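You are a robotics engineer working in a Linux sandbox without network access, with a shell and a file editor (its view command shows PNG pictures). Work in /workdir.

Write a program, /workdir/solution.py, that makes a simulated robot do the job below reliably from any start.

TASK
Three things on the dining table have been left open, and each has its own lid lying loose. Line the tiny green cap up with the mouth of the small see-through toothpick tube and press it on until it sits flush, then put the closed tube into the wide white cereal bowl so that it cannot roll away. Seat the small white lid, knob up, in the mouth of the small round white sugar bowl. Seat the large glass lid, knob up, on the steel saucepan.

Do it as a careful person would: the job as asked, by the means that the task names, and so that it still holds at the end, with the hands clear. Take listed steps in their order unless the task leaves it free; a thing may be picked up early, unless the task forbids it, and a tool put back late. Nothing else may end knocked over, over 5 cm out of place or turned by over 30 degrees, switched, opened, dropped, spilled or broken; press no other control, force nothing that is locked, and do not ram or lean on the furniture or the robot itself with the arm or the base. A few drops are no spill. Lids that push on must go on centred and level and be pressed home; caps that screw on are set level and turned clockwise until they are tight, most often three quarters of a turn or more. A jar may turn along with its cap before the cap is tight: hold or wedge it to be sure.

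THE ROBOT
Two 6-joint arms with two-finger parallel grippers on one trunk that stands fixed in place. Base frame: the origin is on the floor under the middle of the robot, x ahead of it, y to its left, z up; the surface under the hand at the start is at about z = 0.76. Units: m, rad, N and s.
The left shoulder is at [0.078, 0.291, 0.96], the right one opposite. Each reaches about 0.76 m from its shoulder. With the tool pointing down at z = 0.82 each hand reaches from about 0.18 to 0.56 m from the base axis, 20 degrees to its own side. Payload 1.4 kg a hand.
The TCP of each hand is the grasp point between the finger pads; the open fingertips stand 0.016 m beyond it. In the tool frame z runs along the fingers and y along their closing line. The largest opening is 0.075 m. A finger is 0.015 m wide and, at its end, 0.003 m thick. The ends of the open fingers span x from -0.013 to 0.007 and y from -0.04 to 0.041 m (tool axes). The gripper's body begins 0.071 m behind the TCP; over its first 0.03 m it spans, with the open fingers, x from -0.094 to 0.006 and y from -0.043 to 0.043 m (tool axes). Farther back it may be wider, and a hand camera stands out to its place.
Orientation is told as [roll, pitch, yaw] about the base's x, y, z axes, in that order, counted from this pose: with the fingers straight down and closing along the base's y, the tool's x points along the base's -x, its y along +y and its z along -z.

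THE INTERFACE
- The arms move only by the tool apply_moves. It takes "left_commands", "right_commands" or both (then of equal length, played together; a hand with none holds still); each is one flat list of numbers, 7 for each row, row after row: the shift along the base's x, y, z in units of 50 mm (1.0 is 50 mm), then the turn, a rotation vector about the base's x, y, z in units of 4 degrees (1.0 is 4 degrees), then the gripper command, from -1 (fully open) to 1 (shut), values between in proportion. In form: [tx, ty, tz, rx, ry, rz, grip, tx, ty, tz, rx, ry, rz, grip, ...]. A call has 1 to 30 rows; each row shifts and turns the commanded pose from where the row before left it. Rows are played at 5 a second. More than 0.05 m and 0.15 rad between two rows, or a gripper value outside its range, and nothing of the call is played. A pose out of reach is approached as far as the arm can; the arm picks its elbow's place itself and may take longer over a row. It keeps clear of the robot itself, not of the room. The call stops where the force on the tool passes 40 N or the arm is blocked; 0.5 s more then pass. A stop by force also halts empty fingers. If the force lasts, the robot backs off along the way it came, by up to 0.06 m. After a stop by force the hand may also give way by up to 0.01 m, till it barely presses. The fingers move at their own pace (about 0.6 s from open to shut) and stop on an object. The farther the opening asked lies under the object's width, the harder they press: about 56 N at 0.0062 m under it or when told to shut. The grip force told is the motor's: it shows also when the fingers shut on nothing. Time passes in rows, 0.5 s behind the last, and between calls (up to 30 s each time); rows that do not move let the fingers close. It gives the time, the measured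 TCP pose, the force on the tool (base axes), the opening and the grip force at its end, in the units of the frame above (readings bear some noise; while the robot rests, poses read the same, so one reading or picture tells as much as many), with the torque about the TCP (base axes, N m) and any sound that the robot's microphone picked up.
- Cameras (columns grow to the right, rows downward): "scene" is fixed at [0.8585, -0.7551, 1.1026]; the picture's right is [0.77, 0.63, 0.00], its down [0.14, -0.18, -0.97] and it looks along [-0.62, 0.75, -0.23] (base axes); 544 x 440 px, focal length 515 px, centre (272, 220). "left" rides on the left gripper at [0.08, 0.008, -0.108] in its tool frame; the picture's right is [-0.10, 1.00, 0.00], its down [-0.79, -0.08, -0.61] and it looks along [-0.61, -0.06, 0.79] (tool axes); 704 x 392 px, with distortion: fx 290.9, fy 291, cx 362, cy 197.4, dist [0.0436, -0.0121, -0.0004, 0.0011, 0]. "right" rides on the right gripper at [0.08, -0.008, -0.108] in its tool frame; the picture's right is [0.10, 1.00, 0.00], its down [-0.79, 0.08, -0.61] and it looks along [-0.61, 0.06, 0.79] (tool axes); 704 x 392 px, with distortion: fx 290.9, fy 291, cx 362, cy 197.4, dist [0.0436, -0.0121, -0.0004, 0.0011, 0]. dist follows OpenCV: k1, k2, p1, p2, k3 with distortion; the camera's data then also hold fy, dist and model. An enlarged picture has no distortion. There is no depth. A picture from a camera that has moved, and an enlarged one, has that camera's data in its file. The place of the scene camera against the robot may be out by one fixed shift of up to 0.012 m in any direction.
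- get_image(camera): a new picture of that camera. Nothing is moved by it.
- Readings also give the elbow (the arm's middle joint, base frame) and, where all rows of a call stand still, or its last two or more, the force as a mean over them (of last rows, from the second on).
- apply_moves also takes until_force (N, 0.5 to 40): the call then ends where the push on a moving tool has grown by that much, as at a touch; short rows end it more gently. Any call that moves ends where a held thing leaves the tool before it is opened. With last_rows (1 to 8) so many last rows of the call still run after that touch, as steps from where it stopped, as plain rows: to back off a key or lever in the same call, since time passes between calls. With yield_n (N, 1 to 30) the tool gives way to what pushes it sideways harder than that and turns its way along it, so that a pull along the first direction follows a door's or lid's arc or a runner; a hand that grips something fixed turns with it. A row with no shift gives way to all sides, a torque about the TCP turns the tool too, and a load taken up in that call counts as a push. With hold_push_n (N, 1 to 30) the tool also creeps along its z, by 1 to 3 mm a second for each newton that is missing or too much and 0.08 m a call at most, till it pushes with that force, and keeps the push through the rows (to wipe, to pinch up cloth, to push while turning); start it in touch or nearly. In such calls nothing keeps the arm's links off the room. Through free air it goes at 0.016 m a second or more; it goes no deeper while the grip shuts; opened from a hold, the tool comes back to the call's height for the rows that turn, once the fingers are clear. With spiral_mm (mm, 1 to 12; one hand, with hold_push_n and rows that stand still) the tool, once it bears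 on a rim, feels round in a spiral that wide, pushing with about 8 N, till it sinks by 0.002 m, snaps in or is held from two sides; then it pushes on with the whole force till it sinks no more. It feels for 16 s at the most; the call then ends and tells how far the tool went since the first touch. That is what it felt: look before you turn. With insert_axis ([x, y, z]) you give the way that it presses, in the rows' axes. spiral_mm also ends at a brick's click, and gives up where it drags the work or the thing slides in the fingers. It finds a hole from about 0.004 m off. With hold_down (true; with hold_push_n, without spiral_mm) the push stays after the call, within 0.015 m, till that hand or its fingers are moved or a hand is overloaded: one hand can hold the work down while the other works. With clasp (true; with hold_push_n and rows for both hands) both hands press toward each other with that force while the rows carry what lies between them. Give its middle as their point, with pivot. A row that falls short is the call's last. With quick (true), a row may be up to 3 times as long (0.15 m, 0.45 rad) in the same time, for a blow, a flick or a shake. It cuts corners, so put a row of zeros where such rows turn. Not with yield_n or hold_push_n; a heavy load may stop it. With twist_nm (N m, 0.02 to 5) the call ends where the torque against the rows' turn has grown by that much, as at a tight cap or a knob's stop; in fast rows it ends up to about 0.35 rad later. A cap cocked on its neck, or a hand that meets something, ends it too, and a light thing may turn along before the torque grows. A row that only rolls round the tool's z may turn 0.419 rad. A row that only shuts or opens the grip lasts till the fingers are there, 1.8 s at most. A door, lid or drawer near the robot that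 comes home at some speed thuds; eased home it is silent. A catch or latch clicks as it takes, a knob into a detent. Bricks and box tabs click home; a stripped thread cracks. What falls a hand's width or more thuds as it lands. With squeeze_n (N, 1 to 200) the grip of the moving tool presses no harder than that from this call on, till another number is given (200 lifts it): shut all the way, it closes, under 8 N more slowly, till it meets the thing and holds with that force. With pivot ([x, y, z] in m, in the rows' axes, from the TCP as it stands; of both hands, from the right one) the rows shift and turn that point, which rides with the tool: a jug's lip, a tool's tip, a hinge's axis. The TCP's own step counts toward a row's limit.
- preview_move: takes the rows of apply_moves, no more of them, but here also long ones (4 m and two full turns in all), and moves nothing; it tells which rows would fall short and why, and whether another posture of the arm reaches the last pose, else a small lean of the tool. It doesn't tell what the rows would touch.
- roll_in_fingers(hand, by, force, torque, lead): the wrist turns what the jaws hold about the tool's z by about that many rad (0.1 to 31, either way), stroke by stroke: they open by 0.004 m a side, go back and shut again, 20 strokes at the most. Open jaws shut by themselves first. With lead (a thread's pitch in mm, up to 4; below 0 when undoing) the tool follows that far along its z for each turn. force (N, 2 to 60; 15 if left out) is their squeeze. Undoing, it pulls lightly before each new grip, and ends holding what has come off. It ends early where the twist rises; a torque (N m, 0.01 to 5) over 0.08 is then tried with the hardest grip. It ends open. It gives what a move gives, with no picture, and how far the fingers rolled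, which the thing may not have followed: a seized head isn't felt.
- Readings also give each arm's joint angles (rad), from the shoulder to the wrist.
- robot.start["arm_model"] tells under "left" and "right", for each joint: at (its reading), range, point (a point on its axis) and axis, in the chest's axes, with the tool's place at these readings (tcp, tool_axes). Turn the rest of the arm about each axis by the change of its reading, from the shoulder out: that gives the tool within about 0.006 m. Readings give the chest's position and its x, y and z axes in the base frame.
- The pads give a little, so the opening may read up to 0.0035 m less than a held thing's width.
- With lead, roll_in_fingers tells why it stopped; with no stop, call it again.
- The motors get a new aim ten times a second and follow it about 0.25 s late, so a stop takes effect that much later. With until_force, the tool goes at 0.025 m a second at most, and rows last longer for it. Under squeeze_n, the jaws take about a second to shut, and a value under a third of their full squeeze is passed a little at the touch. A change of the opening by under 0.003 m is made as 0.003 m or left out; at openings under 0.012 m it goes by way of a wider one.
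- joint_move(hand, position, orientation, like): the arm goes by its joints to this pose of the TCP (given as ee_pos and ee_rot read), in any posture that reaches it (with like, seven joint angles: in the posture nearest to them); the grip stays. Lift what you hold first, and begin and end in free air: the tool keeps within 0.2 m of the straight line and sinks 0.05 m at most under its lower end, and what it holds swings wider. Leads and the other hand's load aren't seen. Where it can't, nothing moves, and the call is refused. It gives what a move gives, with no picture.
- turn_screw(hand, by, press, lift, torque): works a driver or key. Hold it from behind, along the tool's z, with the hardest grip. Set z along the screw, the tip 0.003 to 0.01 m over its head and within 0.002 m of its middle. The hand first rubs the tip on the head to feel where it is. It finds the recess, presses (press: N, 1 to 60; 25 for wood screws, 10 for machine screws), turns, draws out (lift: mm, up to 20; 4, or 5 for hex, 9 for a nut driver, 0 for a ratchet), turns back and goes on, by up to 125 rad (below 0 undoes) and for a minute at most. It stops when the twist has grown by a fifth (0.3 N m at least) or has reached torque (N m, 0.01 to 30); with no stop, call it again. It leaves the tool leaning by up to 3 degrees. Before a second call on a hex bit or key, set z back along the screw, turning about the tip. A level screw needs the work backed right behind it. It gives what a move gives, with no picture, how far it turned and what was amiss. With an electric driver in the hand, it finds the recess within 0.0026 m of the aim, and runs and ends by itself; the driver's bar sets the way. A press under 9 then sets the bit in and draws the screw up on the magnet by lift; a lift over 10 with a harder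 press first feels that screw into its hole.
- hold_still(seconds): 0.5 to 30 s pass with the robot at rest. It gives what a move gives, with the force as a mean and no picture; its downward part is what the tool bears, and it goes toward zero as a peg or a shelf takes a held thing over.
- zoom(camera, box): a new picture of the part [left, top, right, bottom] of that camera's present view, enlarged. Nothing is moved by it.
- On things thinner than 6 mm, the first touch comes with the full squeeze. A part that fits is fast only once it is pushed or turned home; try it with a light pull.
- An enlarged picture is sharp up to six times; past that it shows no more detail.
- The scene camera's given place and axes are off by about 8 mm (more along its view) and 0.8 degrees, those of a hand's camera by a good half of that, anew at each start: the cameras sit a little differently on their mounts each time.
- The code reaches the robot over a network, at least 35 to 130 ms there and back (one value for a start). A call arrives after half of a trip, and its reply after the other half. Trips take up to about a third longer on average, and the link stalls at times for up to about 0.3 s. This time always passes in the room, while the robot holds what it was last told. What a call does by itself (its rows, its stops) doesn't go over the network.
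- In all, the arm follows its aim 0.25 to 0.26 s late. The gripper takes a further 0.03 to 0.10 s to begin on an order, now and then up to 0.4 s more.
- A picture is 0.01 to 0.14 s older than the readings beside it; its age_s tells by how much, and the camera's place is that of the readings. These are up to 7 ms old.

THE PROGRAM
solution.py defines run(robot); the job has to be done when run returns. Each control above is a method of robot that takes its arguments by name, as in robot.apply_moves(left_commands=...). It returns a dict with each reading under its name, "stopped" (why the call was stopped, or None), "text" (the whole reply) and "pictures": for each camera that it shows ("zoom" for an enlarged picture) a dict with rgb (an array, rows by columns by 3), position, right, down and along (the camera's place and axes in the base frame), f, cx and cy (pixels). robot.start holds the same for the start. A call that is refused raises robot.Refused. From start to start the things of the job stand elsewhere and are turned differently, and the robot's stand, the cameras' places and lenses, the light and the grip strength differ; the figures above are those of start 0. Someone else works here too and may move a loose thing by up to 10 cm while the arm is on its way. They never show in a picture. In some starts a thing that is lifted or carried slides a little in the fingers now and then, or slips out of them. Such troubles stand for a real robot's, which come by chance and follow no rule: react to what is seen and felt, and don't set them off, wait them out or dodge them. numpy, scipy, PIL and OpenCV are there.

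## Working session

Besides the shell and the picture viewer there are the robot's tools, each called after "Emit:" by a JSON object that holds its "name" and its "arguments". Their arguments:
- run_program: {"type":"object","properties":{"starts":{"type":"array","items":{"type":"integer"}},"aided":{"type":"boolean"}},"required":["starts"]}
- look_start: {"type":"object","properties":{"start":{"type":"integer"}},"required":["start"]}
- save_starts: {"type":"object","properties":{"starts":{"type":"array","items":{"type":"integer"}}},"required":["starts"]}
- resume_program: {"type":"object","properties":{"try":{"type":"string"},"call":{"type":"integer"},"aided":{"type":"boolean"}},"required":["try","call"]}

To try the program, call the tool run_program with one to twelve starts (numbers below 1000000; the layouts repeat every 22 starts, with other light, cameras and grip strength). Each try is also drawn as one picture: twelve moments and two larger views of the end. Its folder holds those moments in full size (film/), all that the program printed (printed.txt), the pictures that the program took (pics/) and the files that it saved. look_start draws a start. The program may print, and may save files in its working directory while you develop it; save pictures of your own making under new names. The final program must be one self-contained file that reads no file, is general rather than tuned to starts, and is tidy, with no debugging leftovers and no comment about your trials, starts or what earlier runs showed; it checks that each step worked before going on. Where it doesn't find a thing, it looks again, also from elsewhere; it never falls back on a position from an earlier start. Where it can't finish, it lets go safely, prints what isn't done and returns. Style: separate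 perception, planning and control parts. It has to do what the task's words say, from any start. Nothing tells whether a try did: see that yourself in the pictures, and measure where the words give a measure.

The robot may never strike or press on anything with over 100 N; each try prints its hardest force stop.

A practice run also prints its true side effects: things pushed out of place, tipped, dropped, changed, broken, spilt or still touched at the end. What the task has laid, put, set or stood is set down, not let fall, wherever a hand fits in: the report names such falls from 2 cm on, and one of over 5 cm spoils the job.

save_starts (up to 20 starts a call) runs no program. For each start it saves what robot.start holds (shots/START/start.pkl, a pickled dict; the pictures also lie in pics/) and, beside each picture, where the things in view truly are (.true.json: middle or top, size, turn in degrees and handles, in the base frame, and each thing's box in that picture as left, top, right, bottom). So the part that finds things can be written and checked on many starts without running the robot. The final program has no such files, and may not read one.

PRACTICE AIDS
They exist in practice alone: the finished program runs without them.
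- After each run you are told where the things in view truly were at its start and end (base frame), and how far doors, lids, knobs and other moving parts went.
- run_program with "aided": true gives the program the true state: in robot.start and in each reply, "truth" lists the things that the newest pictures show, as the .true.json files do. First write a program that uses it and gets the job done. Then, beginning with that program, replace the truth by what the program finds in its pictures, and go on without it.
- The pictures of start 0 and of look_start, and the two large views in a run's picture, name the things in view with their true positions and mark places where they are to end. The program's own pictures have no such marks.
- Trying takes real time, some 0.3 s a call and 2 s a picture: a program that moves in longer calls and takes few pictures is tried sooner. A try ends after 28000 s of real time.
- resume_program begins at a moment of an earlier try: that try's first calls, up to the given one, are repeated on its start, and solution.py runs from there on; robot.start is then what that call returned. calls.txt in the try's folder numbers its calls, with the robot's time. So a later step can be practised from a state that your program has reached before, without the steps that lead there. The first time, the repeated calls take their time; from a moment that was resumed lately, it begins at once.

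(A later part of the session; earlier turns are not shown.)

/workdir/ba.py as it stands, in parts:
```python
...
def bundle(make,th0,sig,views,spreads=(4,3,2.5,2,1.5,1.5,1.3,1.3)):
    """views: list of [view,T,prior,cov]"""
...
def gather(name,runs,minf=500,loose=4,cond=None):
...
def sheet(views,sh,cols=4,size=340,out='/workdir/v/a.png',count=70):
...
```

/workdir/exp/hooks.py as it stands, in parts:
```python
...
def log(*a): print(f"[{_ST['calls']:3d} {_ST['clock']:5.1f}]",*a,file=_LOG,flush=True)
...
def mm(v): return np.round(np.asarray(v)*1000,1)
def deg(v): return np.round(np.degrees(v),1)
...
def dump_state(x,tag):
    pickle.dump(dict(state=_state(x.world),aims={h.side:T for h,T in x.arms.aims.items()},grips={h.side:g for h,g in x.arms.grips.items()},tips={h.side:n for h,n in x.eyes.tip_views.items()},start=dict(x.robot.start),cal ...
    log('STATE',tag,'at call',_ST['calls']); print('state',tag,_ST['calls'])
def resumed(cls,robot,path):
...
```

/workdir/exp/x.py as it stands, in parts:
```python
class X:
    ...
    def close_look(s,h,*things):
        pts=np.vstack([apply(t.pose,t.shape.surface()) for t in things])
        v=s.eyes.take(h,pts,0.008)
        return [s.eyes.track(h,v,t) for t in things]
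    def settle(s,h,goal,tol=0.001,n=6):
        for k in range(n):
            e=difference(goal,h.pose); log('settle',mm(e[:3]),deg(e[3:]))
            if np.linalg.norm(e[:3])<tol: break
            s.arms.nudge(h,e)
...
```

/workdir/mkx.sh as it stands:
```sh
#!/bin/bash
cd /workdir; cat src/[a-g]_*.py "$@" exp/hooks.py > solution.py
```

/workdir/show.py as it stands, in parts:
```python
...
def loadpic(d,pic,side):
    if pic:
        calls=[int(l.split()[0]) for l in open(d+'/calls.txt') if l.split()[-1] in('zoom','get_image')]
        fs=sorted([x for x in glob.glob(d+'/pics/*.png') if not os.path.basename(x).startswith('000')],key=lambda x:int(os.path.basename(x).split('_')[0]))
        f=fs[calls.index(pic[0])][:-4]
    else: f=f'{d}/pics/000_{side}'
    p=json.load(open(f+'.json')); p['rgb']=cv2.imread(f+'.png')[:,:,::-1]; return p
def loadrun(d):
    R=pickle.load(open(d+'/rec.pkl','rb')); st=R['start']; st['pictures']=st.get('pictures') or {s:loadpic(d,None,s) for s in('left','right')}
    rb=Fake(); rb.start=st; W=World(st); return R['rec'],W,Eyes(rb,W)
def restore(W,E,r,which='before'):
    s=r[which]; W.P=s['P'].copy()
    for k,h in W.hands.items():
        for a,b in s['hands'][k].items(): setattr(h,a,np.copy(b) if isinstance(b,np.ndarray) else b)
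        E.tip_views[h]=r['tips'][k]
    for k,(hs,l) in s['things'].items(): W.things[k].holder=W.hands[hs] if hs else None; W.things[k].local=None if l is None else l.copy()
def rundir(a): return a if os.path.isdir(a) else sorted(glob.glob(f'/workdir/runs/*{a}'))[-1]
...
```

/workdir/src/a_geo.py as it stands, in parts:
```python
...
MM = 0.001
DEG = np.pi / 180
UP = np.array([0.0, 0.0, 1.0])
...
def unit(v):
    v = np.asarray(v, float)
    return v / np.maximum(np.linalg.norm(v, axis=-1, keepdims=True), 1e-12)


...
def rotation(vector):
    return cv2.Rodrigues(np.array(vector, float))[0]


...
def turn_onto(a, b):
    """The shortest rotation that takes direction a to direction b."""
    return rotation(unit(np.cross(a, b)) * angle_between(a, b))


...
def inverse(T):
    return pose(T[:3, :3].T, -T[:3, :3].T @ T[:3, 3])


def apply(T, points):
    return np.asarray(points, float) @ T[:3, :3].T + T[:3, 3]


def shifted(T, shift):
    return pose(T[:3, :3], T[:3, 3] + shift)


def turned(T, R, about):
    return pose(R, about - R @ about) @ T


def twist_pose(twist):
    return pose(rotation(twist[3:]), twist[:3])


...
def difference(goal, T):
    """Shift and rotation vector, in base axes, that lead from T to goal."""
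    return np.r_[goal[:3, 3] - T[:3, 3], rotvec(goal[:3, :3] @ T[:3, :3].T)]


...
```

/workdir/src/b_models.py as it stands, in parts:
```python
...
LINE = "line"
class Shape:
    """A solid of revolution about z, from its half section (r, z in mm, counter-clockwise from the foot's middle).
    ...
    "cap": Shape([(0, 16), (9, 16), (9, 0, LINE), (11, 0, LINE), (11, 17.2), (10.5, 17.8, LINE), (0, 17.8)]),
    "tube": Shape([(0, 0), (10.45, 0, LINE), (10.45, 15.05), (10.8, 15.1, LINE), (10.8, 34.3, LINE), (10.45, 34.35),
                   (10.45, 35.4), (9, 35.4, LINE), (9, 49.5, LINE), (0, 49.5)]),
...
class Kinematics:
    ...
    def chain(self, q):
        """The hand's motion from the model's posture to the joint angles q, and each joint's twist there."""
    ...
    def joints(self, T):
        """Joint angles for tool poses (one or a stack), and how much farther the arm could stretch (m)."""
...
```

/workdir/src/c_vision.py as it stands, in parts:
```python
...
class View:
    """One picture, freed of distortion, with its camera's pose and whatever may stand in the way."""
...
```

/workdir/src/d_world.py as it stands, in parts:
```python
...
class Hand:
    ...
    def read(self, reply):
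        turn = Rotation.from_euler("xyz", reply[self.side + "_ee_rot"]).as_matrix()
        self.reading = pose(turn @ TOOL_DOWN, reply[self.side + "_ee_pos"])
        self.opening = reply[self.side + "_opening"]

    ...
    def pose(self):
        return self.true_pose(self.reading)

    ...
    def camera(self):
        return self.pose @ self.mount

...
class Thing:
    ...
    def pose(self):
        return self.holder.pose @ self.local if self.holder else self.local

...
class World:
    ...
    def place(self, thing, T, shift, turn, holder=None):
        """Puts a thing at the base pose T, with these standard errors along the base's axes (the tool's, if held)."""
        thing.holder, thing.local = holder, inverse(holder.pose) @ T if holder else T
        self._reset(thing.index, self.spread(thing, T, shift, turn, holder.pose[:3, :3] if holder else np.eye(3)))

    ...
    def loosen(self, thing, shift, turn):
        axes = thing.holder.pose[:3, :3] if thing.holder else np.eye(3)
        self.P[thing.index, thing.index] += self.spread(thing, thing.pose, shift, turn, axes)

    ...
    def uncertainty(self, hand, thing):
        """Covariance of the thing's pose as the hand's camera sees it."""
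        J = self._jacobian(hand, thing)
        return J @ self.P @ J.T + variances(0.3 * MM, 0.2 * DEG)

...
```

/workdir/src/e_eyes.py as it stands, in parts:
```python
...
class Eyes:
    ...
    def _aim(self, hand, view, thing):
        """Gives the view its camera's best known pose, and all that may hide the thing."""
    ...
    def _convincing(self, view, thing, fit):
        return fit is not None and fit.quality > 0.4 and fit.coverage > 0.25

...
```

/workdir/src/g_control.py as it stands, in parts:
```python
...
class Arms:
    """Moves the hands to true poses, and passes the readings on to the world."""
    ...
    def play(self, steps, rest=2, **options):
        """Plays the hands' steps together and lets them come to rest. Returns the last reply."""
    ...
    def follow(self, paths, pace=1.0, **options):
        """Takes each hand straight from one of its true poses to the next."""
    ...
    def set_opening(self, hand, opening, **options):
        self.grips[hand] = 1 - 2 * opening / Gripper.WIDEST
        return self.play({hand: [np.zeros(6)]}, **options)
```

View /workdir/v/a.png

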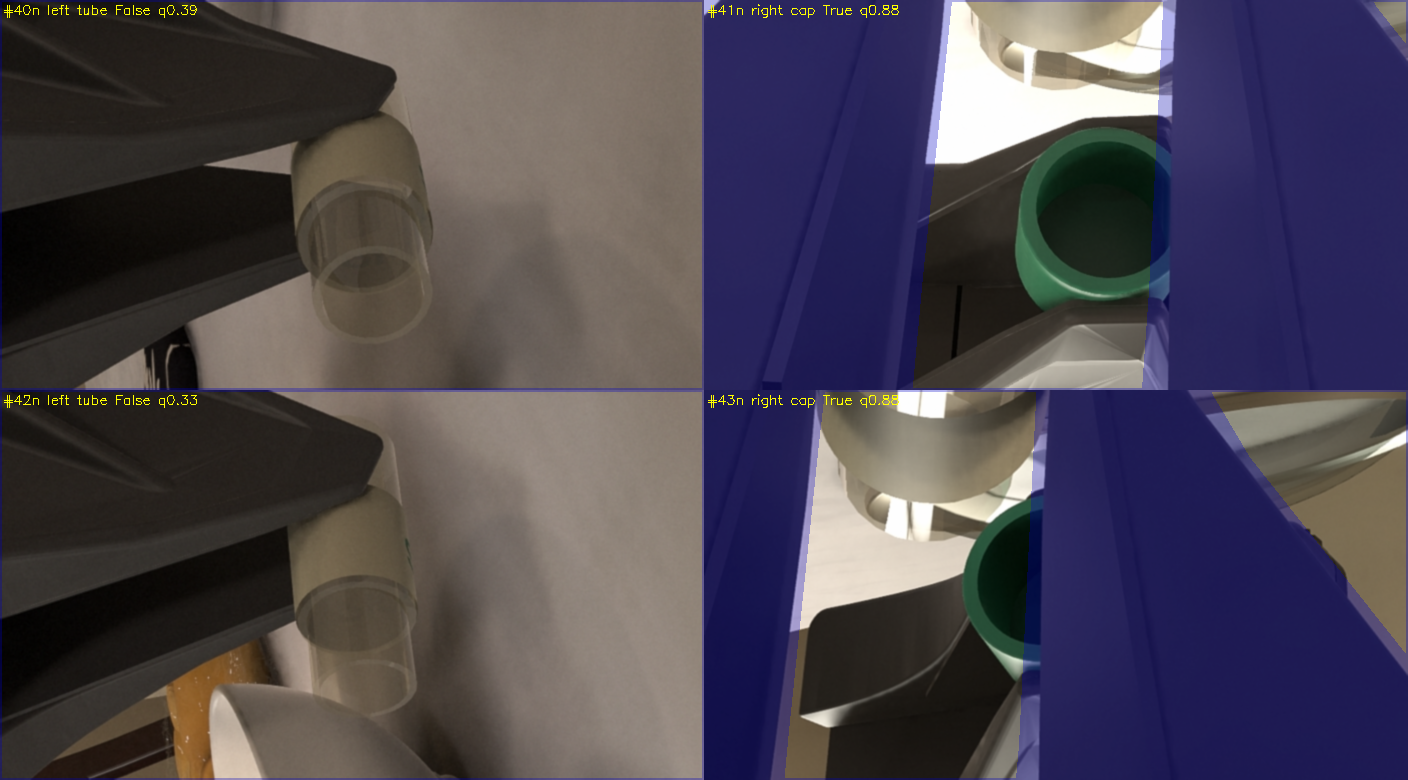

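```bash
cd /workdir; cat > t13.py <<'E'
exec(open('/workdir/ba.py').read())
def make(t):
    R,Rl,z0,z1,zs,Rn,Ri,H=t
    return [(0,0),(R,0,LINE),(R,z0-.05),(Rl,z0,LINE),(Rl,z1,LINE),(R,z1+.05),(R,zs),(Rn,zs,LINE),(Rn,H,LINE),(Ri,H,LINE),(Ri,36),(0,36)]
t0=[10.45,10.8,15.1,34.3,35.4,9,7.6,49.5]
V=gather('tube',['007_start17','007_start2','006_start17']); sh=Shape(make(t0))
d=rundir('007_start17'); rec,W,E=loadrun(d)
for i in (40,42,44):
    r=rec[i]; v=View(loadpic(d,r['pic'],r['side'])); h=W.hands[r['side']]; th=W.things['tube']; restore(W,E,r,'after'); E._aim(h,v,th)
    T=v.pose@r['fit'][0]; V.append([v,T,T,W.uncertainty(h,th)*16]); v.tag=str(i)
for it in V:
    v,T,_,cov=it; fs=[_fc(v,sh,T@twist_pose([0,0,dz,0,0,0]),T,cov,4) for dz in (-0.004,-0.002,0,0.002)]
    it[1]=it[2]=max(fs,key=lambda f:f.quality).pose
th,sh=bundle(make,t0,[1,1,2,2,2,1,1,0.01],V); sheet(V[:2]+V[3:9]+V[-4:],sh)
E
python3 t13.py
```

```text
[10.54 10.9  15.15 34.35 35.37  9.05  7.76 49.5 ] +- [0.02 0.02 0.04 0.03 0.04 0.02 0.03 0.01]
[0.78 0.8  0.84 0.85 0.81 0.82 0.81 0.81 0.81 0.79 0.83 0.81 0.77 0.79 0.8  0.83 0.85 0.79 0.72 0.74 0.73 0.75 0.47 0.54 0.8  0.78 0.78 0.75 0.77]
```

View /workdir/v/a.png

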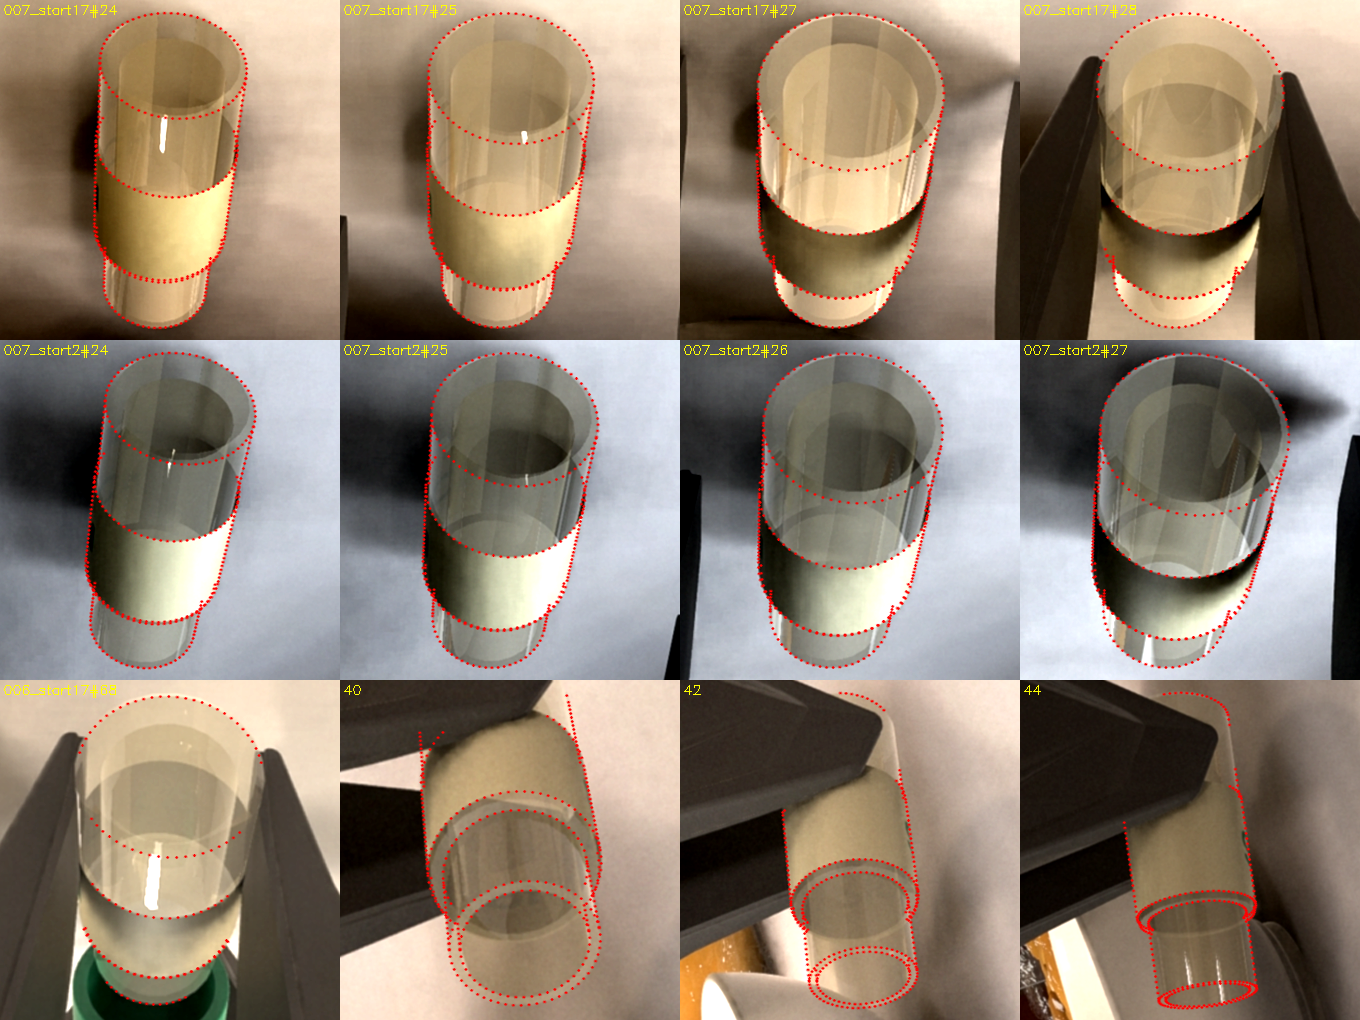

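```bash
cd /workdir; python3 - <<'E'
s=open('src/b_models.py').read()
a=s.index('    "tube": Shape('); b=s.index('}\n',a)
s=s[:a]+'''    "tube": Shape([(0, 0), (10.5, 0, LINE), (10.5, 15.05), (10.85, 15.1, LINE), (10.85, 34.2, LINE), (10.5, 34.25),
                   (10.5, 35.2), (9, 35.2, LINE), (9, 49.3, LINE), (7.7, 49.3, LINE), (7.7, 36), (0, 36)]),
'''+s[b:]
open('src/b_models.py','w').write(s)
E
cat >> exp/x.py <<'E'
    def both(s,tag=''):
        tube,cap=s.t['tube'],s.t['cap']
        for h in (s.R,s.L): s.close_look(h,*((tube,cap) if h is s.R else (cap,tube)))
        return s.rel(tag)
    def frame(s):
        tube=s.t['tube']; z=tube.axis; x=s.R.pose[:3,1]; x=unit(x-z*(x@z))
        if x@(s.L.camera[:3,3]-tube.middle)>0: x=-x
        return pose(np.column_stack([x,np.cross(z,x),z]),apply(tube.pose,UP*tube.shape.height))
    def rel(s,tag=''):
        rel=inverse(s.frame())@s.t['cap'].pose; tr=_ST['truth']; t=''
        if 'cap' in tr and 'tube' in tr: t='true dist %.1f'%(1000*np.linalg.norm(np.array(tr['cap']['centre'])-tr['tube']['centre']))+' est %.1f'%(1000*np.linalg.norm(s.t['cap'].middle-s.t['tube'].middle))
        log('REL',tag,mm(rel[:3,3]),deg(np.arcsin(rel[:2,2])),t); return rel
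    def capgoal(s,x,y,z,tilt):
        F=s.frame(); cap=s.t['cap']; want=F@pose(rotation([0,-tilt*DEG,0]),np.array([x,y,z])*MM)
        Rm=turn_onto(cap.axis,want[:3,2])@cap.pose[:3,:3]
        return pose(Rm,want[:3,3])@inverse(cap.local)
KP=np.array([80,80,80,10,10,10.])
def pushed(hand,T,force,point):
    "reading pose command that makes the hand at reading T push with force at point"
    k=hand.kinematics; q=k.joints(T)[0]; M,J=k.chain(q)
    tau=J.T@np.r_[force,np.cross(point,force)]
    return k.chain(q+tau/KP)[0]@inverse(M)@T
E
cat > exp/e5.py <<'E'
def run(robot):
    x=resumed(X,robot,'007_start17/state_met.pkl'); L,R,t=x.L,x.R,x.t; tube,cap=t['tube'],t['cap']
    x.world.loosen(tube,3*MM,1*DEG)
    x.arms.follow({L:[x.capgoal(0,0,25,0)]},0.5); x.both('far'); 
    x.arms.follow({L:[x.capgoal(-3,0,10,15)]},0.4); x.both('pre')
    x.settle(L,x.capgoal(-3,0,6,15)); x.both('pre2'); x.settle(L,x.capgoal(-3,0,5,15)); x.both('pre3')
    dump_state(x,'pre')
    def step(a,b,tag):
        A,B=x.capgoal(*a),x.capgoal(*b); d=difference(B,A); x.arms.play({L:[d/3]*3},rest=1)
        for th in (tube,cap): x.world.loosen(th,0.3*MM,0.5*DEG)
        x.both(tag)
    step((-3,0,5,15),(-3,0,-2,15),'down')
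    step((-3,0,0,15),(3,0,-3,15),'side')
    step((0,0,-1,15),(1,0,-2,7),'half')
    step((0,0,-1,7),(1,0,-2,0),'level')
    for k in range(4): step((0,0,0,0),(0,0,-5,0),'in%d'%k)
    dump_state(x,'in')
E
./mkx.sh exp/x.py exp/e5.py
```

```text
(no output)
```

Emit:
{"name": "resume_program", "arguments": {"try": "007_start17", "call": 41, "aided": true}}

```text
start 17: the program ran to its end; ended at 95 s after 36 calls; force stops 0; side effects: pick tube is still touched; pick tube/cap is still touched; picture: runs/008_start17/film.png
truly, at the start (base frame, m): sugar bowl lid middle [0.419, -0.182, 0.778], turned -77.0 degrees; sugar bowl middle [0.528, -0.304, 0.792], turned 19.0 degrees; toothpick tube middle [0.475, -0.001, 0.77], turned 90.0 degrees; cereal bowl middle [0.58, -0.01, 0.794], turned 90.0 degrees; saucepan lid middle [0.317, 0.33, 0.789], turned 124.0 degrees; saucepan middle [0.58, 0.313, 0.809], turned 90.0 degrees; lid middle [0.45, 0.09, 0.769], turned 90.0 degrees; lid middle [0.55, -0.755, 0.997], turned 90.0 degrees; orange flask middle [0.55, -0.755, 0.884], turned 90.0 degrees
truly, at the end (base frame, m): sugar bowl lid middle [0.419, -0.182, 0.778], turned -77.0 degrees; sugar bowl middle [0.528, -0.304, 0.792], turned 19.0 degrees; toothpick tube middle [0.429, -0.03, 0.812], turned 174.0 degrees; cereal bowl middle [0.58, -0.01, 0.794], turned 90.0 degrees; saucepan lid middle [0.317, 0.33, 0.789], turned 124.0 degrees; saucepan middle [0.58, 0.313, 0.809], turned 90.0 degrees; lid middle [0.429, -0.009, 0.816], turned 164.0 degrees; bag of snacks middle [0.854, -0.004, 0.792]
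state pre 53
state in 77
```

```bash
cd /workdir; cat > lg <<'E'
#!/bin/bash
# lg run [grep pattern]: condensed log
d=$(ls -d /workdir/runs/*$1* | tail -1); sed -e "s/\[\"[a-z]* joints allow[^\"]*\"\]//" $d/log.txt | grep -E "${2:-.}" | cut -c1-${3:-200}
E
chmod +x lg; ./lg 008_ "REL|apply|settle|MISS"; ./lg 008_ "#" | head -12
```

```text
[ 42  66.1]     apply_moves ['l4 F[-3.1, 1.54, 3.12] o0.0218 g16.2']   
[ 44  66.1] REL far [-8.9 -4.6 32.6] [ 1.2 -2.5] true dist 68.0 est 66.9
[ 45  69.4]     apply_moves ['l8 F[1.0, 0.48, 1.16] o0.0218 g16.7']   
[ 47  69.4] REL pre [-2.7 -2.9  9.5] [-14.6  -0.5] true dist 44.2 est 43.2
[ 47  69.4] settle [-1.1 -2.9 -3.5] [-0.4 -0.2  0.5]
[ 48  71.4]     apply_moves ['l2 F[0.7, 0.9, 3.0] o0.0218 g16.5']   
[ 48  71.4] settle [ 0.1 -0.6 -0.5] [ 0.2 -0.   0.2]
[ 50  71.4] REL pre2 [-3.2 -0.2  6.1] [-14.6   0.3] true dist 40.7 est 39.7
[ 50  71.4] settle [ 0.1 -1.1 -0.3] [0.4 0.  0.3]
[ 51  73.3]     apply_moves ['l2 F[0.6, 0.3, 0.3] o0.0218 g16.8']   
[ 51  73.3] settle [ 0.1 -0.6  0.4] [ 0.   0.1 -0. ]
[ 53  73.3] REL pre3 [-2.8  0.5  5. ] [-14.9   0.1] true dist 39.3 est 38.6
[ 54  75.7]     apply_moves ['l4 F[-0.8, 1.4, 2.1] o0.0218 g16.7']   
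[ 55  75.7] #17 track r cap MISS f1007 q[0.9 0.9] c0.20  0.2s
[ 56  75.7] REL down [-3.   0.4 -1. ] [-14.5   0.1] true dist 33.5 est 32.7
[ 57  78.2]     apply_moves ['l4 F[-2.3, 1.3, 3.3] o0.0218 g16.8']   
[ 59  78.2] REL side [ 0.5 -0.1 -3.1] [-14.5   0. ] true dist 31.0 est 30.2
[ 60  80.7]     apply_moves ['l4 F[-2.3, 0.5, 3.5] o0.0218 g16.4']   
[ 62  80.7] REL half [ 0.8 -0.  -5.8] [-7.2 -0.3] true dist 28.7 est 27.7
[ 63  83.3]     apply_moves ['l4 F[-1.9, -0.4, 1.9] o0.0218 g16.8']   
[ 65  83.3] REL level [ 0.3  0.1 -7.7] [-0.3 -0.7] true dist 26.7 est 25.8
[ 66  85.9]     apply_moves ['l4 F[-3.3, 1.8, 2.5] o0.0218 g17.3']   
[ 68  85.9] REL in0 [ -0.1  -0.3 -10.5] [-0.4 -0.5] true dist 26.5 est 23.1
[ 69  88.6]     apply_moves ['l4 F[-3.3, 2.6, 3.9] o0.0218 g16.6']   
[ 70  88.6] #37 track r cap MISS f1072 q[0.88 0.88] c0.18  0.2s
[ 71  88.6] #39 track l tube MISS f827 q[0.87 0.74] c0.24  0.3s
[ 71  88.6] REL in1 [  0.3  -0.4 -15.2] [ 0.  -0.5] true dist 21.4 est 18.3
[ 72  91.3]     apply_moves ['l4 F[-2.7, 3.4, 1.7] o0.0218 g16.6']   
[ 73  91.3] #41 track r cap MISS f1054 q[0.9 0.9] c0.19  0.2s
[ 74  91.3] #43 track l tube MISS f827 q[0.87 0.74] c0.23  0.3s
[ 74  91.3] REL in2 [  0.3  -1.  -15.5] [-0.6 -0.8] true dist 21.4 est 18.1
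[ 75  94.0]     apply_moves ['l4 F[-1.6, 5.0, 3.4] o0.0218 g16.2']   
[ 76  94.0] #45 track r cap MISS f1054 q[0.86 0.86] c0.18  0.2s
[ 77  94.0] #47 track l tube MISS f827 q[0.77 0.77] c0.19  0.3s
[ 77  94.0] REL in3 [  0.6  -1.2 -16.2] [-1.3 -1.3] true dist 21.4 est 17.4
[ 43  66.1] #0 track r tube OK f883 q[0.71 0.71] c0.59 innov [ 0.  -1.2  1.4] 1.8 at [ 0.4241 -0.0188  0.8174] ax [-0.01  0.97  0.22] err [-2.9  4.2  1.4] 0.3s
[ 43  66.1] #1 track r cap OK f883 q[0.85 0.11] c0.39 innov [6.2 3.  2.8] 0.8 at [0.4194 0.0377 0.8382] ax [0.01 0.97 0.25] err [ 1.4 -3.3  1.2] 0.2s
[ 44  66.1] #2 track l cap OK f706 q[0.87] c0.49 innov [0.  0.  0.3] 0.5 at [0.4195 0.037  0.8379] ax [0.02 0.97 0.25] err [ 1.5 -4.   0.9] 0.1s
[ 44  66.1] #3 track l tube OK f706 q[0.79 0.2 ] c0.80 innov [-2.7 -4.   3.4] 0.5 at [ 0.4274 -0.0242  0.8166] ax [-0.01  0.98  0.21] err [ 0.4 -1.2  0.6] 0.2s
[ 46  69.4] #4 track r tube OK f925 q[0.72] c0.60 innov [-0.   0.   0.8] 0.0 at [ 0.4271 -0.0237  0.8163] ax [-0.01  0.98  0.21] err [ 0.1 -0.7  0.3] 0.2s
[ 46  69.4] #5 track r cap OK f925 q[0.87 0.87] c0.44 innov [ 0.7 -0.2 -0.7] 0.2 at [0.4228 0.0172 0.8297] ax [-0.26  0.93  0.27] err [ 0.8 -1.8  0.7] 0.2s
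[ 47  69.4] #6 track l cap OK f640 q[0.8] c0.47 innov [0.  0.  0.2] 0.2 at [0.4229 0.0165 0.8293] ax [-0.25  0.93  0.27] err [ 0.9 -2.5  0.3] 0.1s
[ 47  69.4] #7 track l tube OK f640 q[0.69 0.69] c0.70 innov [-0.2 -0.8  0.5] 0.2 at [ 0.4274 -0.024   0.8163] ax [-0.01  0.98  0.21] err [ 0.4 -1.   0.3] 0.3s
[ 49  71.4] #8 track r tube OK f973 q[0.72] c0.61 innov [-0.   0.   0.4] 0.0 at [ 0.4271 -0.0237  0.8162] ax [-0.01  0.98  0.21] err [ 1.1 -0.7  0.2] 0.2s
[ 49  71.4] #9 track r cap OK f973 q[0.83 0.83] c0.34 innov [ 0.1 -0.2 -0.3] 0.0 at [0.4216 0.0146 0.8262] ax [-0.26  0.93  0.26] err [ 0.6 -1.4  0.2] 0.2s
[ 50  71.4] #10 track l cap OK f662 q[0.8] c0.48 innov [0.  0.  0.1] 0.2 at [0.4215 0.0139 0.8259] ax [-0.26  0.93  0.26] err [ 1.5 -2.1 -0.1] 0.1s
[ 50  71.4] #11 track l tube OK f662 q[0.71 0.71] c0.57 innov [-0.2 -0.5  0.3] 0.1 at [ 0.4272 -0.0239  0.8162] ax [-0.01  0.98  0.21] err [ 1.2 -0.9  0.2] 0.2s
```

```bash
cd /workdir; python3 show.py 008_ 19n 23n 31n 39n 47n 45n s=0.66
```

```text
Traceback (most recent call last):
  File "/workdir/show.py", line 22, in <module>
    d=rundir(sys.argv[1]); rec,W,E=loadrun(d); ims=[]; sc=1
  File "/workdir/show.py", line 20, in rundir
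    def rundir(a): return a if os.path.isdir(a) else sorted(glob.glob(f'/workdir/runs/*{a}'))[-1]
                                                     ~~~~~~~~~~~~~~~~~~~~~~~~~~~~~~~~~~~~~~~~^^^^
IndexError: list index out of range
```

View /workdir/v/a.png

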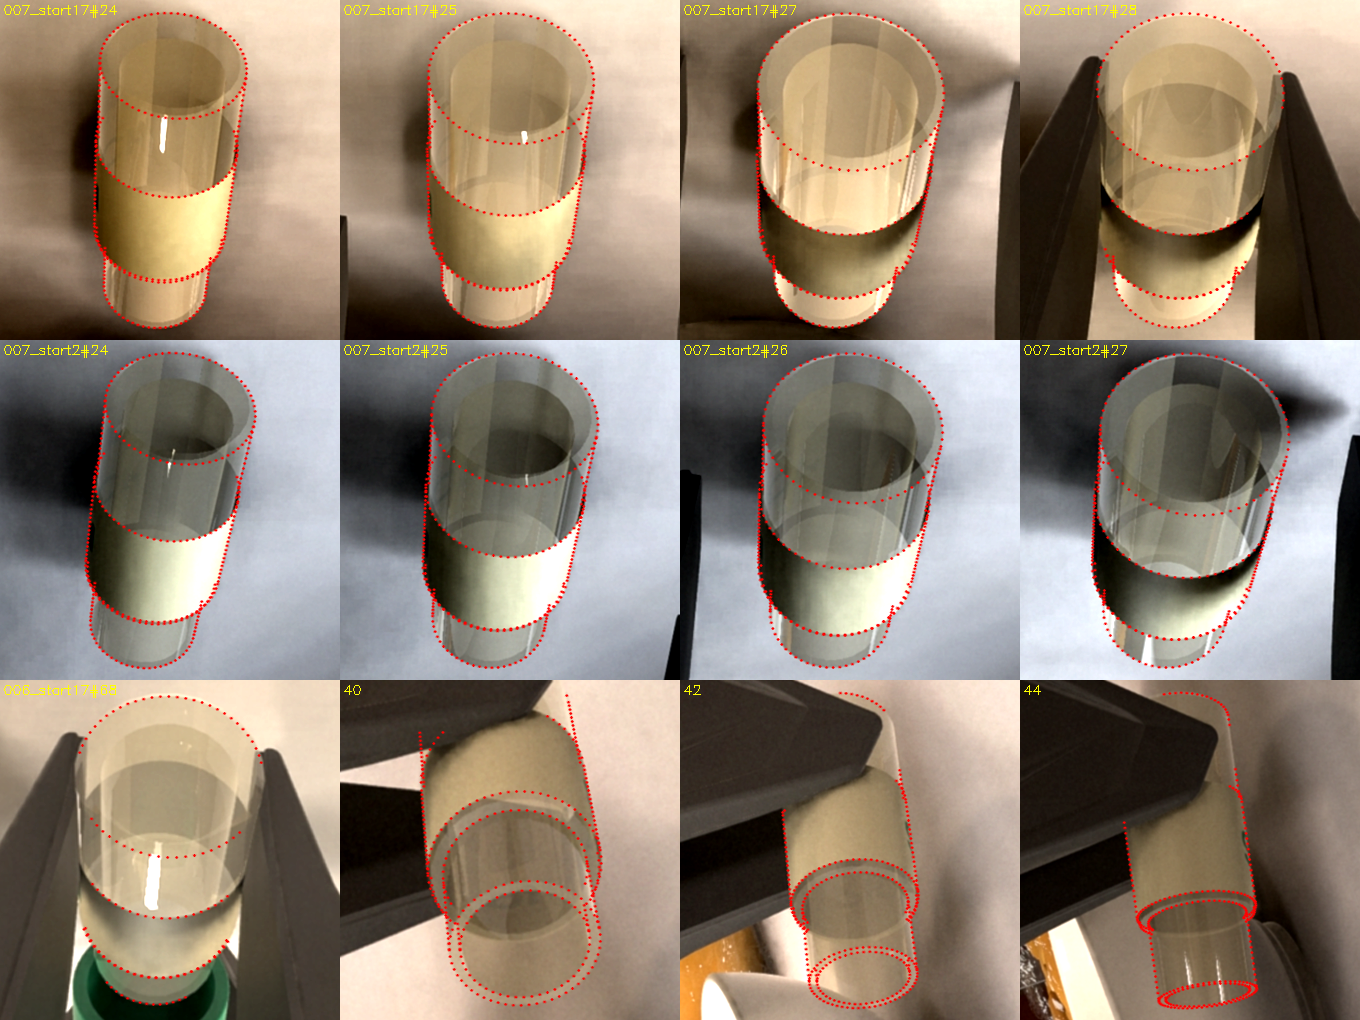

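```bash
cd /workdir; sed -i "s#runs/\*{a}'#runs/*{a}*'#" show.py; ls runs/008_start17/pics | grep png | tr '\n' ' '; grep -c -E "zoom|get_image" runs/008_start17/calls.txt; head -3 runs/008_start17/calls.txt; python3 show.py 008_ 19n 23n 31n 39n 47n 45n s=0.66
```

```text
054_zoom.png 055_zoom.png 057_zoom.png 058_zoom.png 061_zoom.png 062_zoom.png 064_zoom.png 065_zoom.png 068_zoom.png 069_zoom.png 071_zoom.png 072_zoom.png 075_zoom.png 076_zoom.png 078_zoom.png 079_zoom.png 082_zoom.png 083_zoom.png 085_zoom.png 086_zoom.png 089_zoom.png 090_zoom.png 092_zoom.png 093_zoom.png 37
1 5.1 s apply_moves
2 5.2 s get_image
3 11.6 s apply_movesTraceback (most recent call last):
  File "/workdir/show.py", line 25, in <module>
    r=rec[int(a.rstrip('n'))]; v=View(loadpic(d,r['pic'],r['side'])); h=W.hands[r['side']]; th=W.things[r['thing']]
                                      ~~~~~~~^^^^^^^^^^^^^^^^^^^^^^
  File "/workdir/show.py", line 8, in loadpic
    f=fs[calls.index(pic[0])][:-4]
      ~~^^^^^^^^^^^^^^^^^^^^^
IndexError: list index out of range
```

View /workdir/v/a.png

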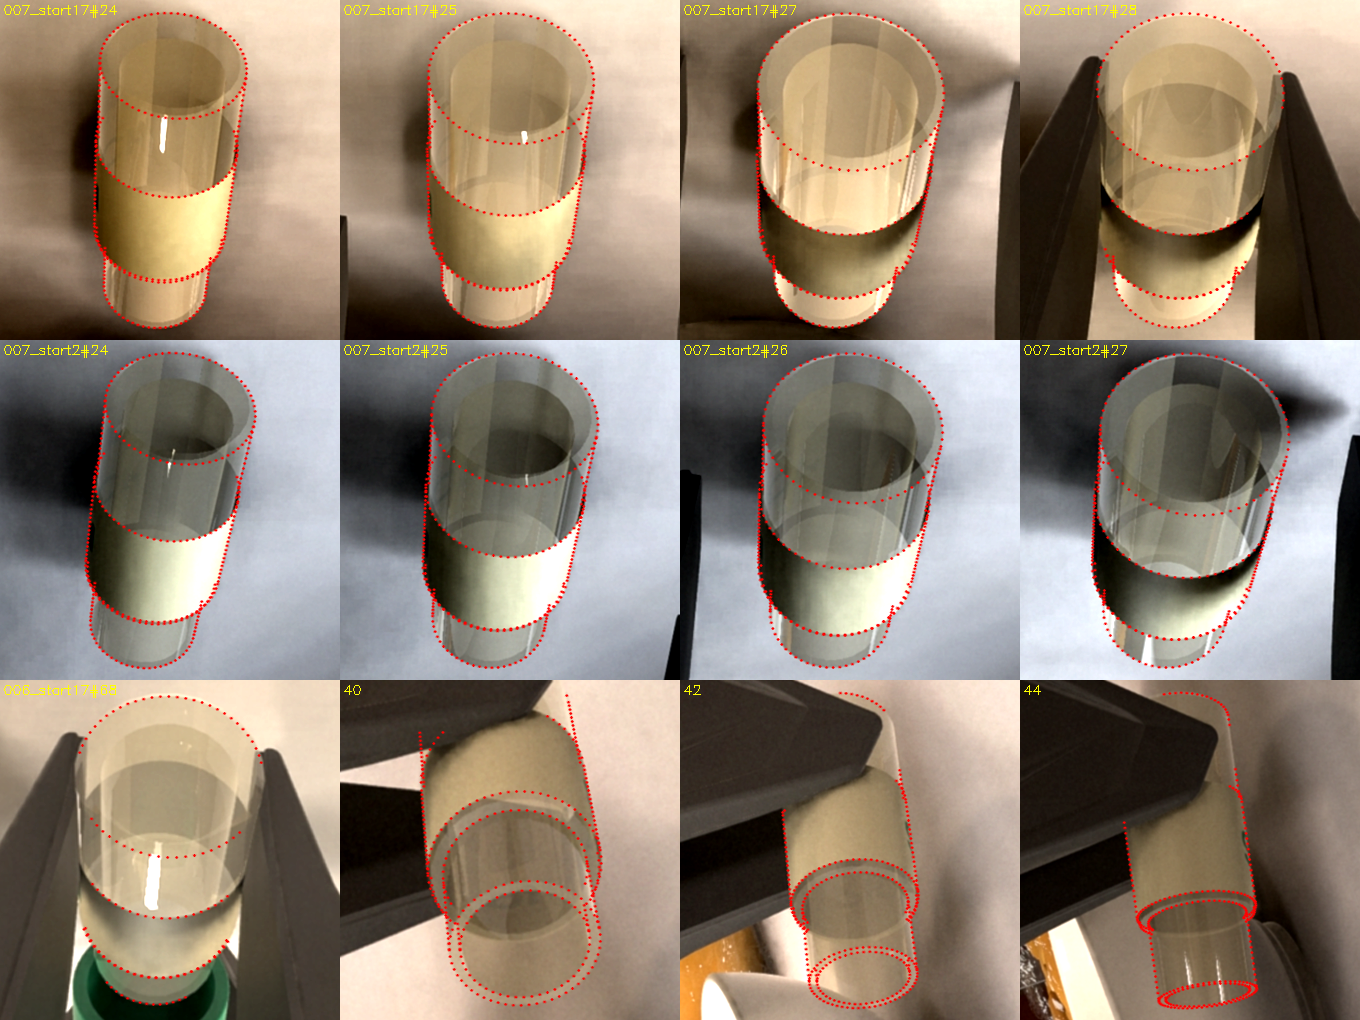

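```bash
cd /workdir; sed -i "s#f=fs\[calls.index(pic\[0\])\]#f=fs[calls.index(pic[0])-len(calls)]#" show.py; python3 show.py 008_ 19n 23n 31n 39n 47n 45n s=0.66 && echo ok
```

```text
ok
```

View /workdir/v/a.png

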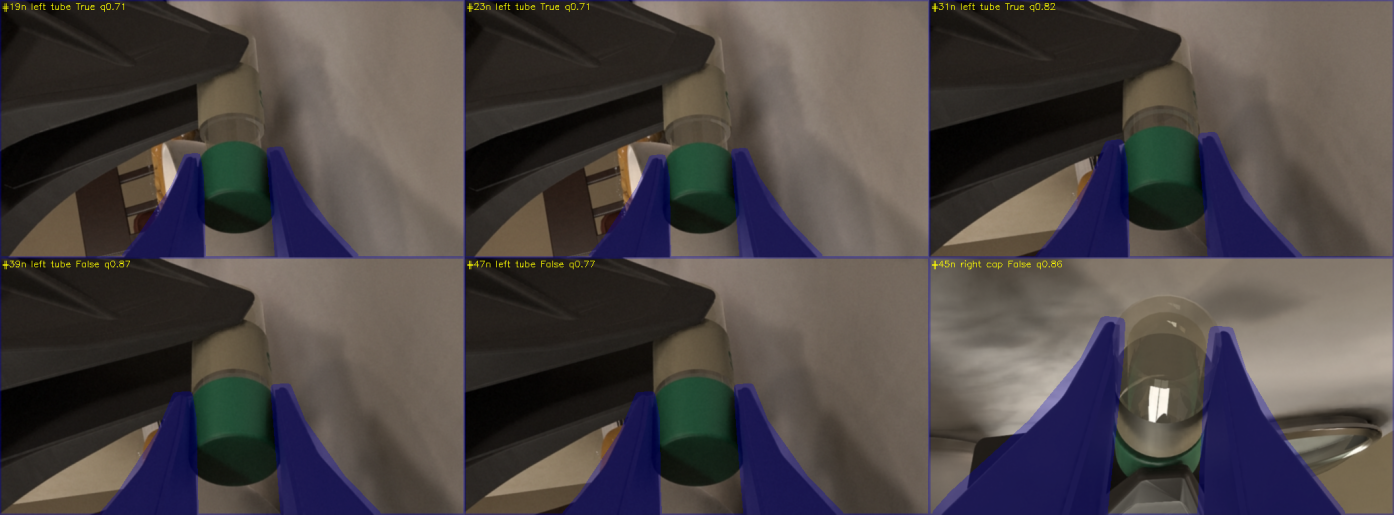

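```bash
cd /workdir; sed -i 's/fit.coverage > 0.25/fit.coverage > 0.15/' src/e_eyes.py
cat > exp/e6.py <<'E'
def run(robot):
    x=resumed(X,robot,'008_start17/state_in.pkl'); L,R,t=x.L,x.R,x.t; tube,cap=t['tube'],t['cap']
    x.world.loosen(tube,1*MM,1*DEG); x.both('start')
    x.arms.play({L:[np.zeros(6)],R:[np.zeros(6)]},rest=4,squeeze_n=45); x.both('squeezed')
    T0={h:h.reading for h in (L,R)}; ax=tube.axis; P={h:apply(h.reading@inverse(h.pose),cap.middle) for h in (L,R)}
    for F in (4,8,12,16,20,25,30,0):
        st={}
        for h,sg in ((L,-1),(R,1)):
            a=h.reading[:3,:3]@h.pose[:3,:3].T@ax
            d=difference(pushed(h,T0[h],sg*F*a,P[h]),x.arms.aims[h]); n=4 if F else 12; st[h]=[d/n]*n
        r=x.arms.play(st,rest=3)
        for h in (L,R): d=difference(h.reading,T0[h]); log('  moved',h.side,mm(d[:3]),deg(d[3:]),r[h.side+'_wrist_torque'])
        for th in (tube,cap): x.world.loosen(th,0.5*MM,0.5*DEG)
        x.both('F%d'%F)
        if r['stopped']: break
    dump_state(x,'pressed')
E
./mkx.sh exp/x.py exp/e6.py
```

```text
(no output)
```

Emit:
{"name": "resume_program", "arguments": {"try": "008_start17", "call": 77, "aided": true}}

```text
start 17: the program ran to its end; ended at 118 s after 23 calls; force stops 0; side effects: pick tube is still touched; pick tube/cap is still touched; picture: runs/009_start17/film.png
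truly, at the start (base frame, m): sugar bowl lid middle [0.419, -0.182, 0.778], turned -77.0 degrees; sugar bowl middle [0.528, -0.304, 0.792], turned 19.0 degrees; toothpick tube middle [0.475, -0.001, 0.77], turned 90.0 degrees; cereal bowl middle [0.58, -0.01, 0.794], turned 90.0 degrees; saucepan lid middle [0.317, 0.33, 0.789], turned 124.0 degrees; saucepan middle [0.58, 0.313, 0.809], turned 90.0 degrees; lid middle [0.45, 0.09, 0.769], turned 90.0 degrees; lid middle [0.55, -0.755, 0.997], turned 90.0 degrees; orange flask middle [0.55, -0.755, 0.884], turned 90.0 degrees
truly, at the end (base frame, m): sugar bowl lid middle [0.419, -0.182, 0.778], turned -77.0 degrees; sugar bowl middle [0.528, -0.304, 0.792], turned 19.0 degrees; toothpick tube middle [0.428, -0.033, 0.809], turned 176.0 degrees; cereal bowl middle [0.58, -0.01, 0.794], turned 90.0 degrees; saucepan lid middle [0.317, 0.33, 0.789], turned 124.0 degrees; saucepan middle [0.58, 0.313, 0.809], turned 90.0 degrees; lid middle [0.428, -0.011, 0.812], turned 163.0 degrees; bag of snacks middle [0.854, -0.004, 0.792]
state pressed 100
```

```bash
cd /workdir; ./lg 009_ "REL|apply|moved|MISS" 260
```

```text
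[ 79   0.0] REL start [  0.4   0.1 -12.5] [-1.3 -1.6] true dist 21.4 est 21.1
[ 80  97.8]     apply_moves ['l5 F[-1.8, 3.91, 2.62] o0.0215 g40.2', 'r5 F[-0.76, -2.14, 0.84] o0.0195 g39.6'] {'squeeze_n': 45}  
[ 82  97.8] REL squeezed [  0.5   0.1 -12.6] [-1.2 -1.6] true dist 22.4 est 21.0
[ 83 100.9]     apply_moves ['l7 F[2.22, 3.47, -0.76] o0.0215 g40.2', 'r7 F[0.92, -3.99, -0.29] o0.0195 g39.2']   
[ 83 100.9]   moved left [-0.9  0.4  0.3] [-0.  -0.1 -0.2] [0.01, 0.02, -0.03]
[ 83 100.9]   moved right [0.5 0.4 0.3] [ 0.3 -0.1  0.1] [-0.03, 0.04, 0.02]
[ 84 100.9] #9 track r cap MISS f1064 q[0.8 0.8] c0.15  0.2s
[ 85 100.9] REL F4 [  0.3   0.2 -12.6] [-0.9 -1.6] true dist 21.4 est 20.9
[ 86 104.2]     apply_moves ['l7 F[-1.52, 7.69, 0.92] o0.0215 g39.5', 'r7 F[2.73, -6.94, -1.26] o0.0195 g39.7']   
[ 86 104.2]   moved left [-1.1 -0.3  0.3] [-0.  -0.1 -0.4] [-0.04, -0.08, 0.04]
[ 86 104.2]   moved right [0.8 1.6 0.9] [ 0.4 -0.2  0.1] [-0.04, 0.1, -0.01]
[ 87 104.2] #13 track r cap MISS f1074 q[0.87 0.68] c0.14  0.2s
[ 88 104.2] REL F8 [  0.1   0.2 -14.8] [-0.6 -1.6] true dist 21.4 est 18.7
[ 89 107.6]     apply_moves ['l7 F[0.99, 11.17, 1.13] o0.0215 g39.8', 'r7 F[2.95, -10.3, -1.65] o0.0195 g40.0']   ['heard: snap']
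[ 89 107.6]   moved left [-1.3 -0.9  0.5] [-0.  -0.1 -0.3] [-0.1, 0.01, 0.0]
[ 89 107.6]   moved right [1.4 3.4 1. ] [ 0.7 -0.4  0.5] [-0.07, -0.03, 0.06]
[ 90 107.6] #17 track r cap MISS f1074 q[0.87 0.74] c0.15  0.2s
[ 91 107.6] REL F12 [ -0.    0.1 -15.3] [-0.4 -1.4] true dist 20.4 est 18.2
[ 92 111.0]     apply_moves ['l7 F[-1.31, 15.13, 2.93] o0.0215 g39.7', 'r7 F[1.69, -14.52, -2.27] o0.0195 g39.6']   
[ 92 111.0]   moved left [-1.6 -1.4  0.4] [-0.  -0.1 -0.4] [-0.07, -0.05, 0.05]
[ 92 111.0]   moved right [1.2 4.8 1.4] [ 1.1 -0.6  0.5] [-0.09, 0.01, 0.07]
[ 93 111.0] #21 track r cap MISS f1084 q[0.79 0.78] c0.09  0.2s
[ 94 111.0] REL F16 [  0.5   0.1 -15.4] [ 0.2 -1.2] true dist 20.4 est 18.2
[ 95 114.4]     apply_moves ['l7 F[1.01, 18.68, 2.17] o0.0215 g39.8', 'r7 F[3.8, -17.56, -3.37] o0.0195 g39.7']   
[ 95 114.4]   moved left [-1.9 -1.8  0.3] [ 0.1 -0.  -0.3] [-0.05, -0.04, -0.02]
[ 95 114.4]   moved right [1.8 6.1 1.7] [ 1.2 -0.7  0.4] [-0.09, 0.02, 0.17]
[ 96 114.4] #25 track r cap MISS f1084 q[0.87 0.57] c0.13  0.2s
[ 97 114.4] REL F20 [  0.5   0.1 -15.3] [ 0.2 -1. ] true dist 20.6 est 18.2
[ 98 117.0]     apply_moves ['l7 F[-1.2, -0.4, 1.1] o0.0215 g40.0', 'r7 F[1.6, -0.9, -0.3] o0.0195 g39.7']  stopped in row 4 (left hand): the arm was blocked (arm near the other arm); the commanded pose is now the measured one ['heard: pop', 'stops so far: 1',
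[ 98 117.0]   moved left [-2.4 -0.9 -2.7] [0.6 0.4 0.2] [0.03, 0.07, 0.06]
[ 98 117.0]   moved right [-0.8 -2.5 -2.3] [-1.6 -0.3  0.7] [-0.15, 0.0, 0.02]
[100 117.0] #31 track l tube MISS f782 q[0.7  0.18] c0.34  0.3s
[100 117.0] REL F25 [ 1.3  2.1 -7.1] [-0.7 -4. ] true dist 22.2 est 26.5
```

```bash
cd /workdir
cat > exp/e7.py <<'E'
def run(robot):
    x=resumed(X,robot,'008_start17/state_in.pkl'); L,R,t=x.L,x.R,x.t; tube,cap=t['tube'],t['cap']
    x.world.loosen(tube,1*MM,1*DEG); x.both('start')
    ax=tube.axis; local=cap.local.copy()
    def sides(tag):
        G0=L.pose
        x.arms.set_opening(L,0.04); T=cap.pose; x.world.place(cap,T,0.5*MM,1*DEG,R)
        x.arms.follow({L:[shifted(G0,ax*0.03)]},0.5); x.both(tag)
        for a in (20,38):
            G=shifted(G0,ax*0.045); G=turned(G,rotation(-G[:3,1]*a*DEG),apply(tube.pose,UP*0.04))
            x.arms.follow({L:[G]},0.5); x.close_look(L,cap,tube); x.rel(tag)
        x.arms.follow({L:[shifted(G0,ax*0.03)]},0.5)
    sides('ajar')
    x.arms.follow({L:[cap.pose@inverse(local)]},0.3); x.both(); x.settle(L,cap.pose@inverse(local))
    x.arms.set_opening(L,0,squeeze_n=40); x.world.place(cap,cap.pose,0.5*MM,1*DEG,L); x.both('regrip')
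    T0={h:h.reading for h in (L,R)}; P={h:apply(h.reading@inverse(h.pose),cap.middle) for h in (L,R)}
    def steps(F,n):
        st={}
        for h,sg in ((L,-1),(R,1)):
            a=h.reading[:3,:3]@h.pose[:3,:3].T@ax
            st[h]=[difference(pushed(h,T0[h],sg*F*a,P[h]),x.arms.aims[h])/n]*n
        return st
    for F in (14,30):
        st=steps(F,10)
        r=robot.preview_move(**{h.side+'_commands':[float(v) for s in st[h] for v in (*s/Arms.ROW_UNITS,1)] for h in st}); log(F,{k:v for k,v in r.items() if k!='truth'})
    for F in (14,2):
        r=x.arms.play(steps(F,6),rest=3); log([k for k in r if not k.startswith(('left','right'))],r.get('heard'))
    x.both('pressed'); sides('home'); dump_state(x,'closed')
E
./mkx.sh exp/x.py exp/e7.py
```

```text
(no output)
```

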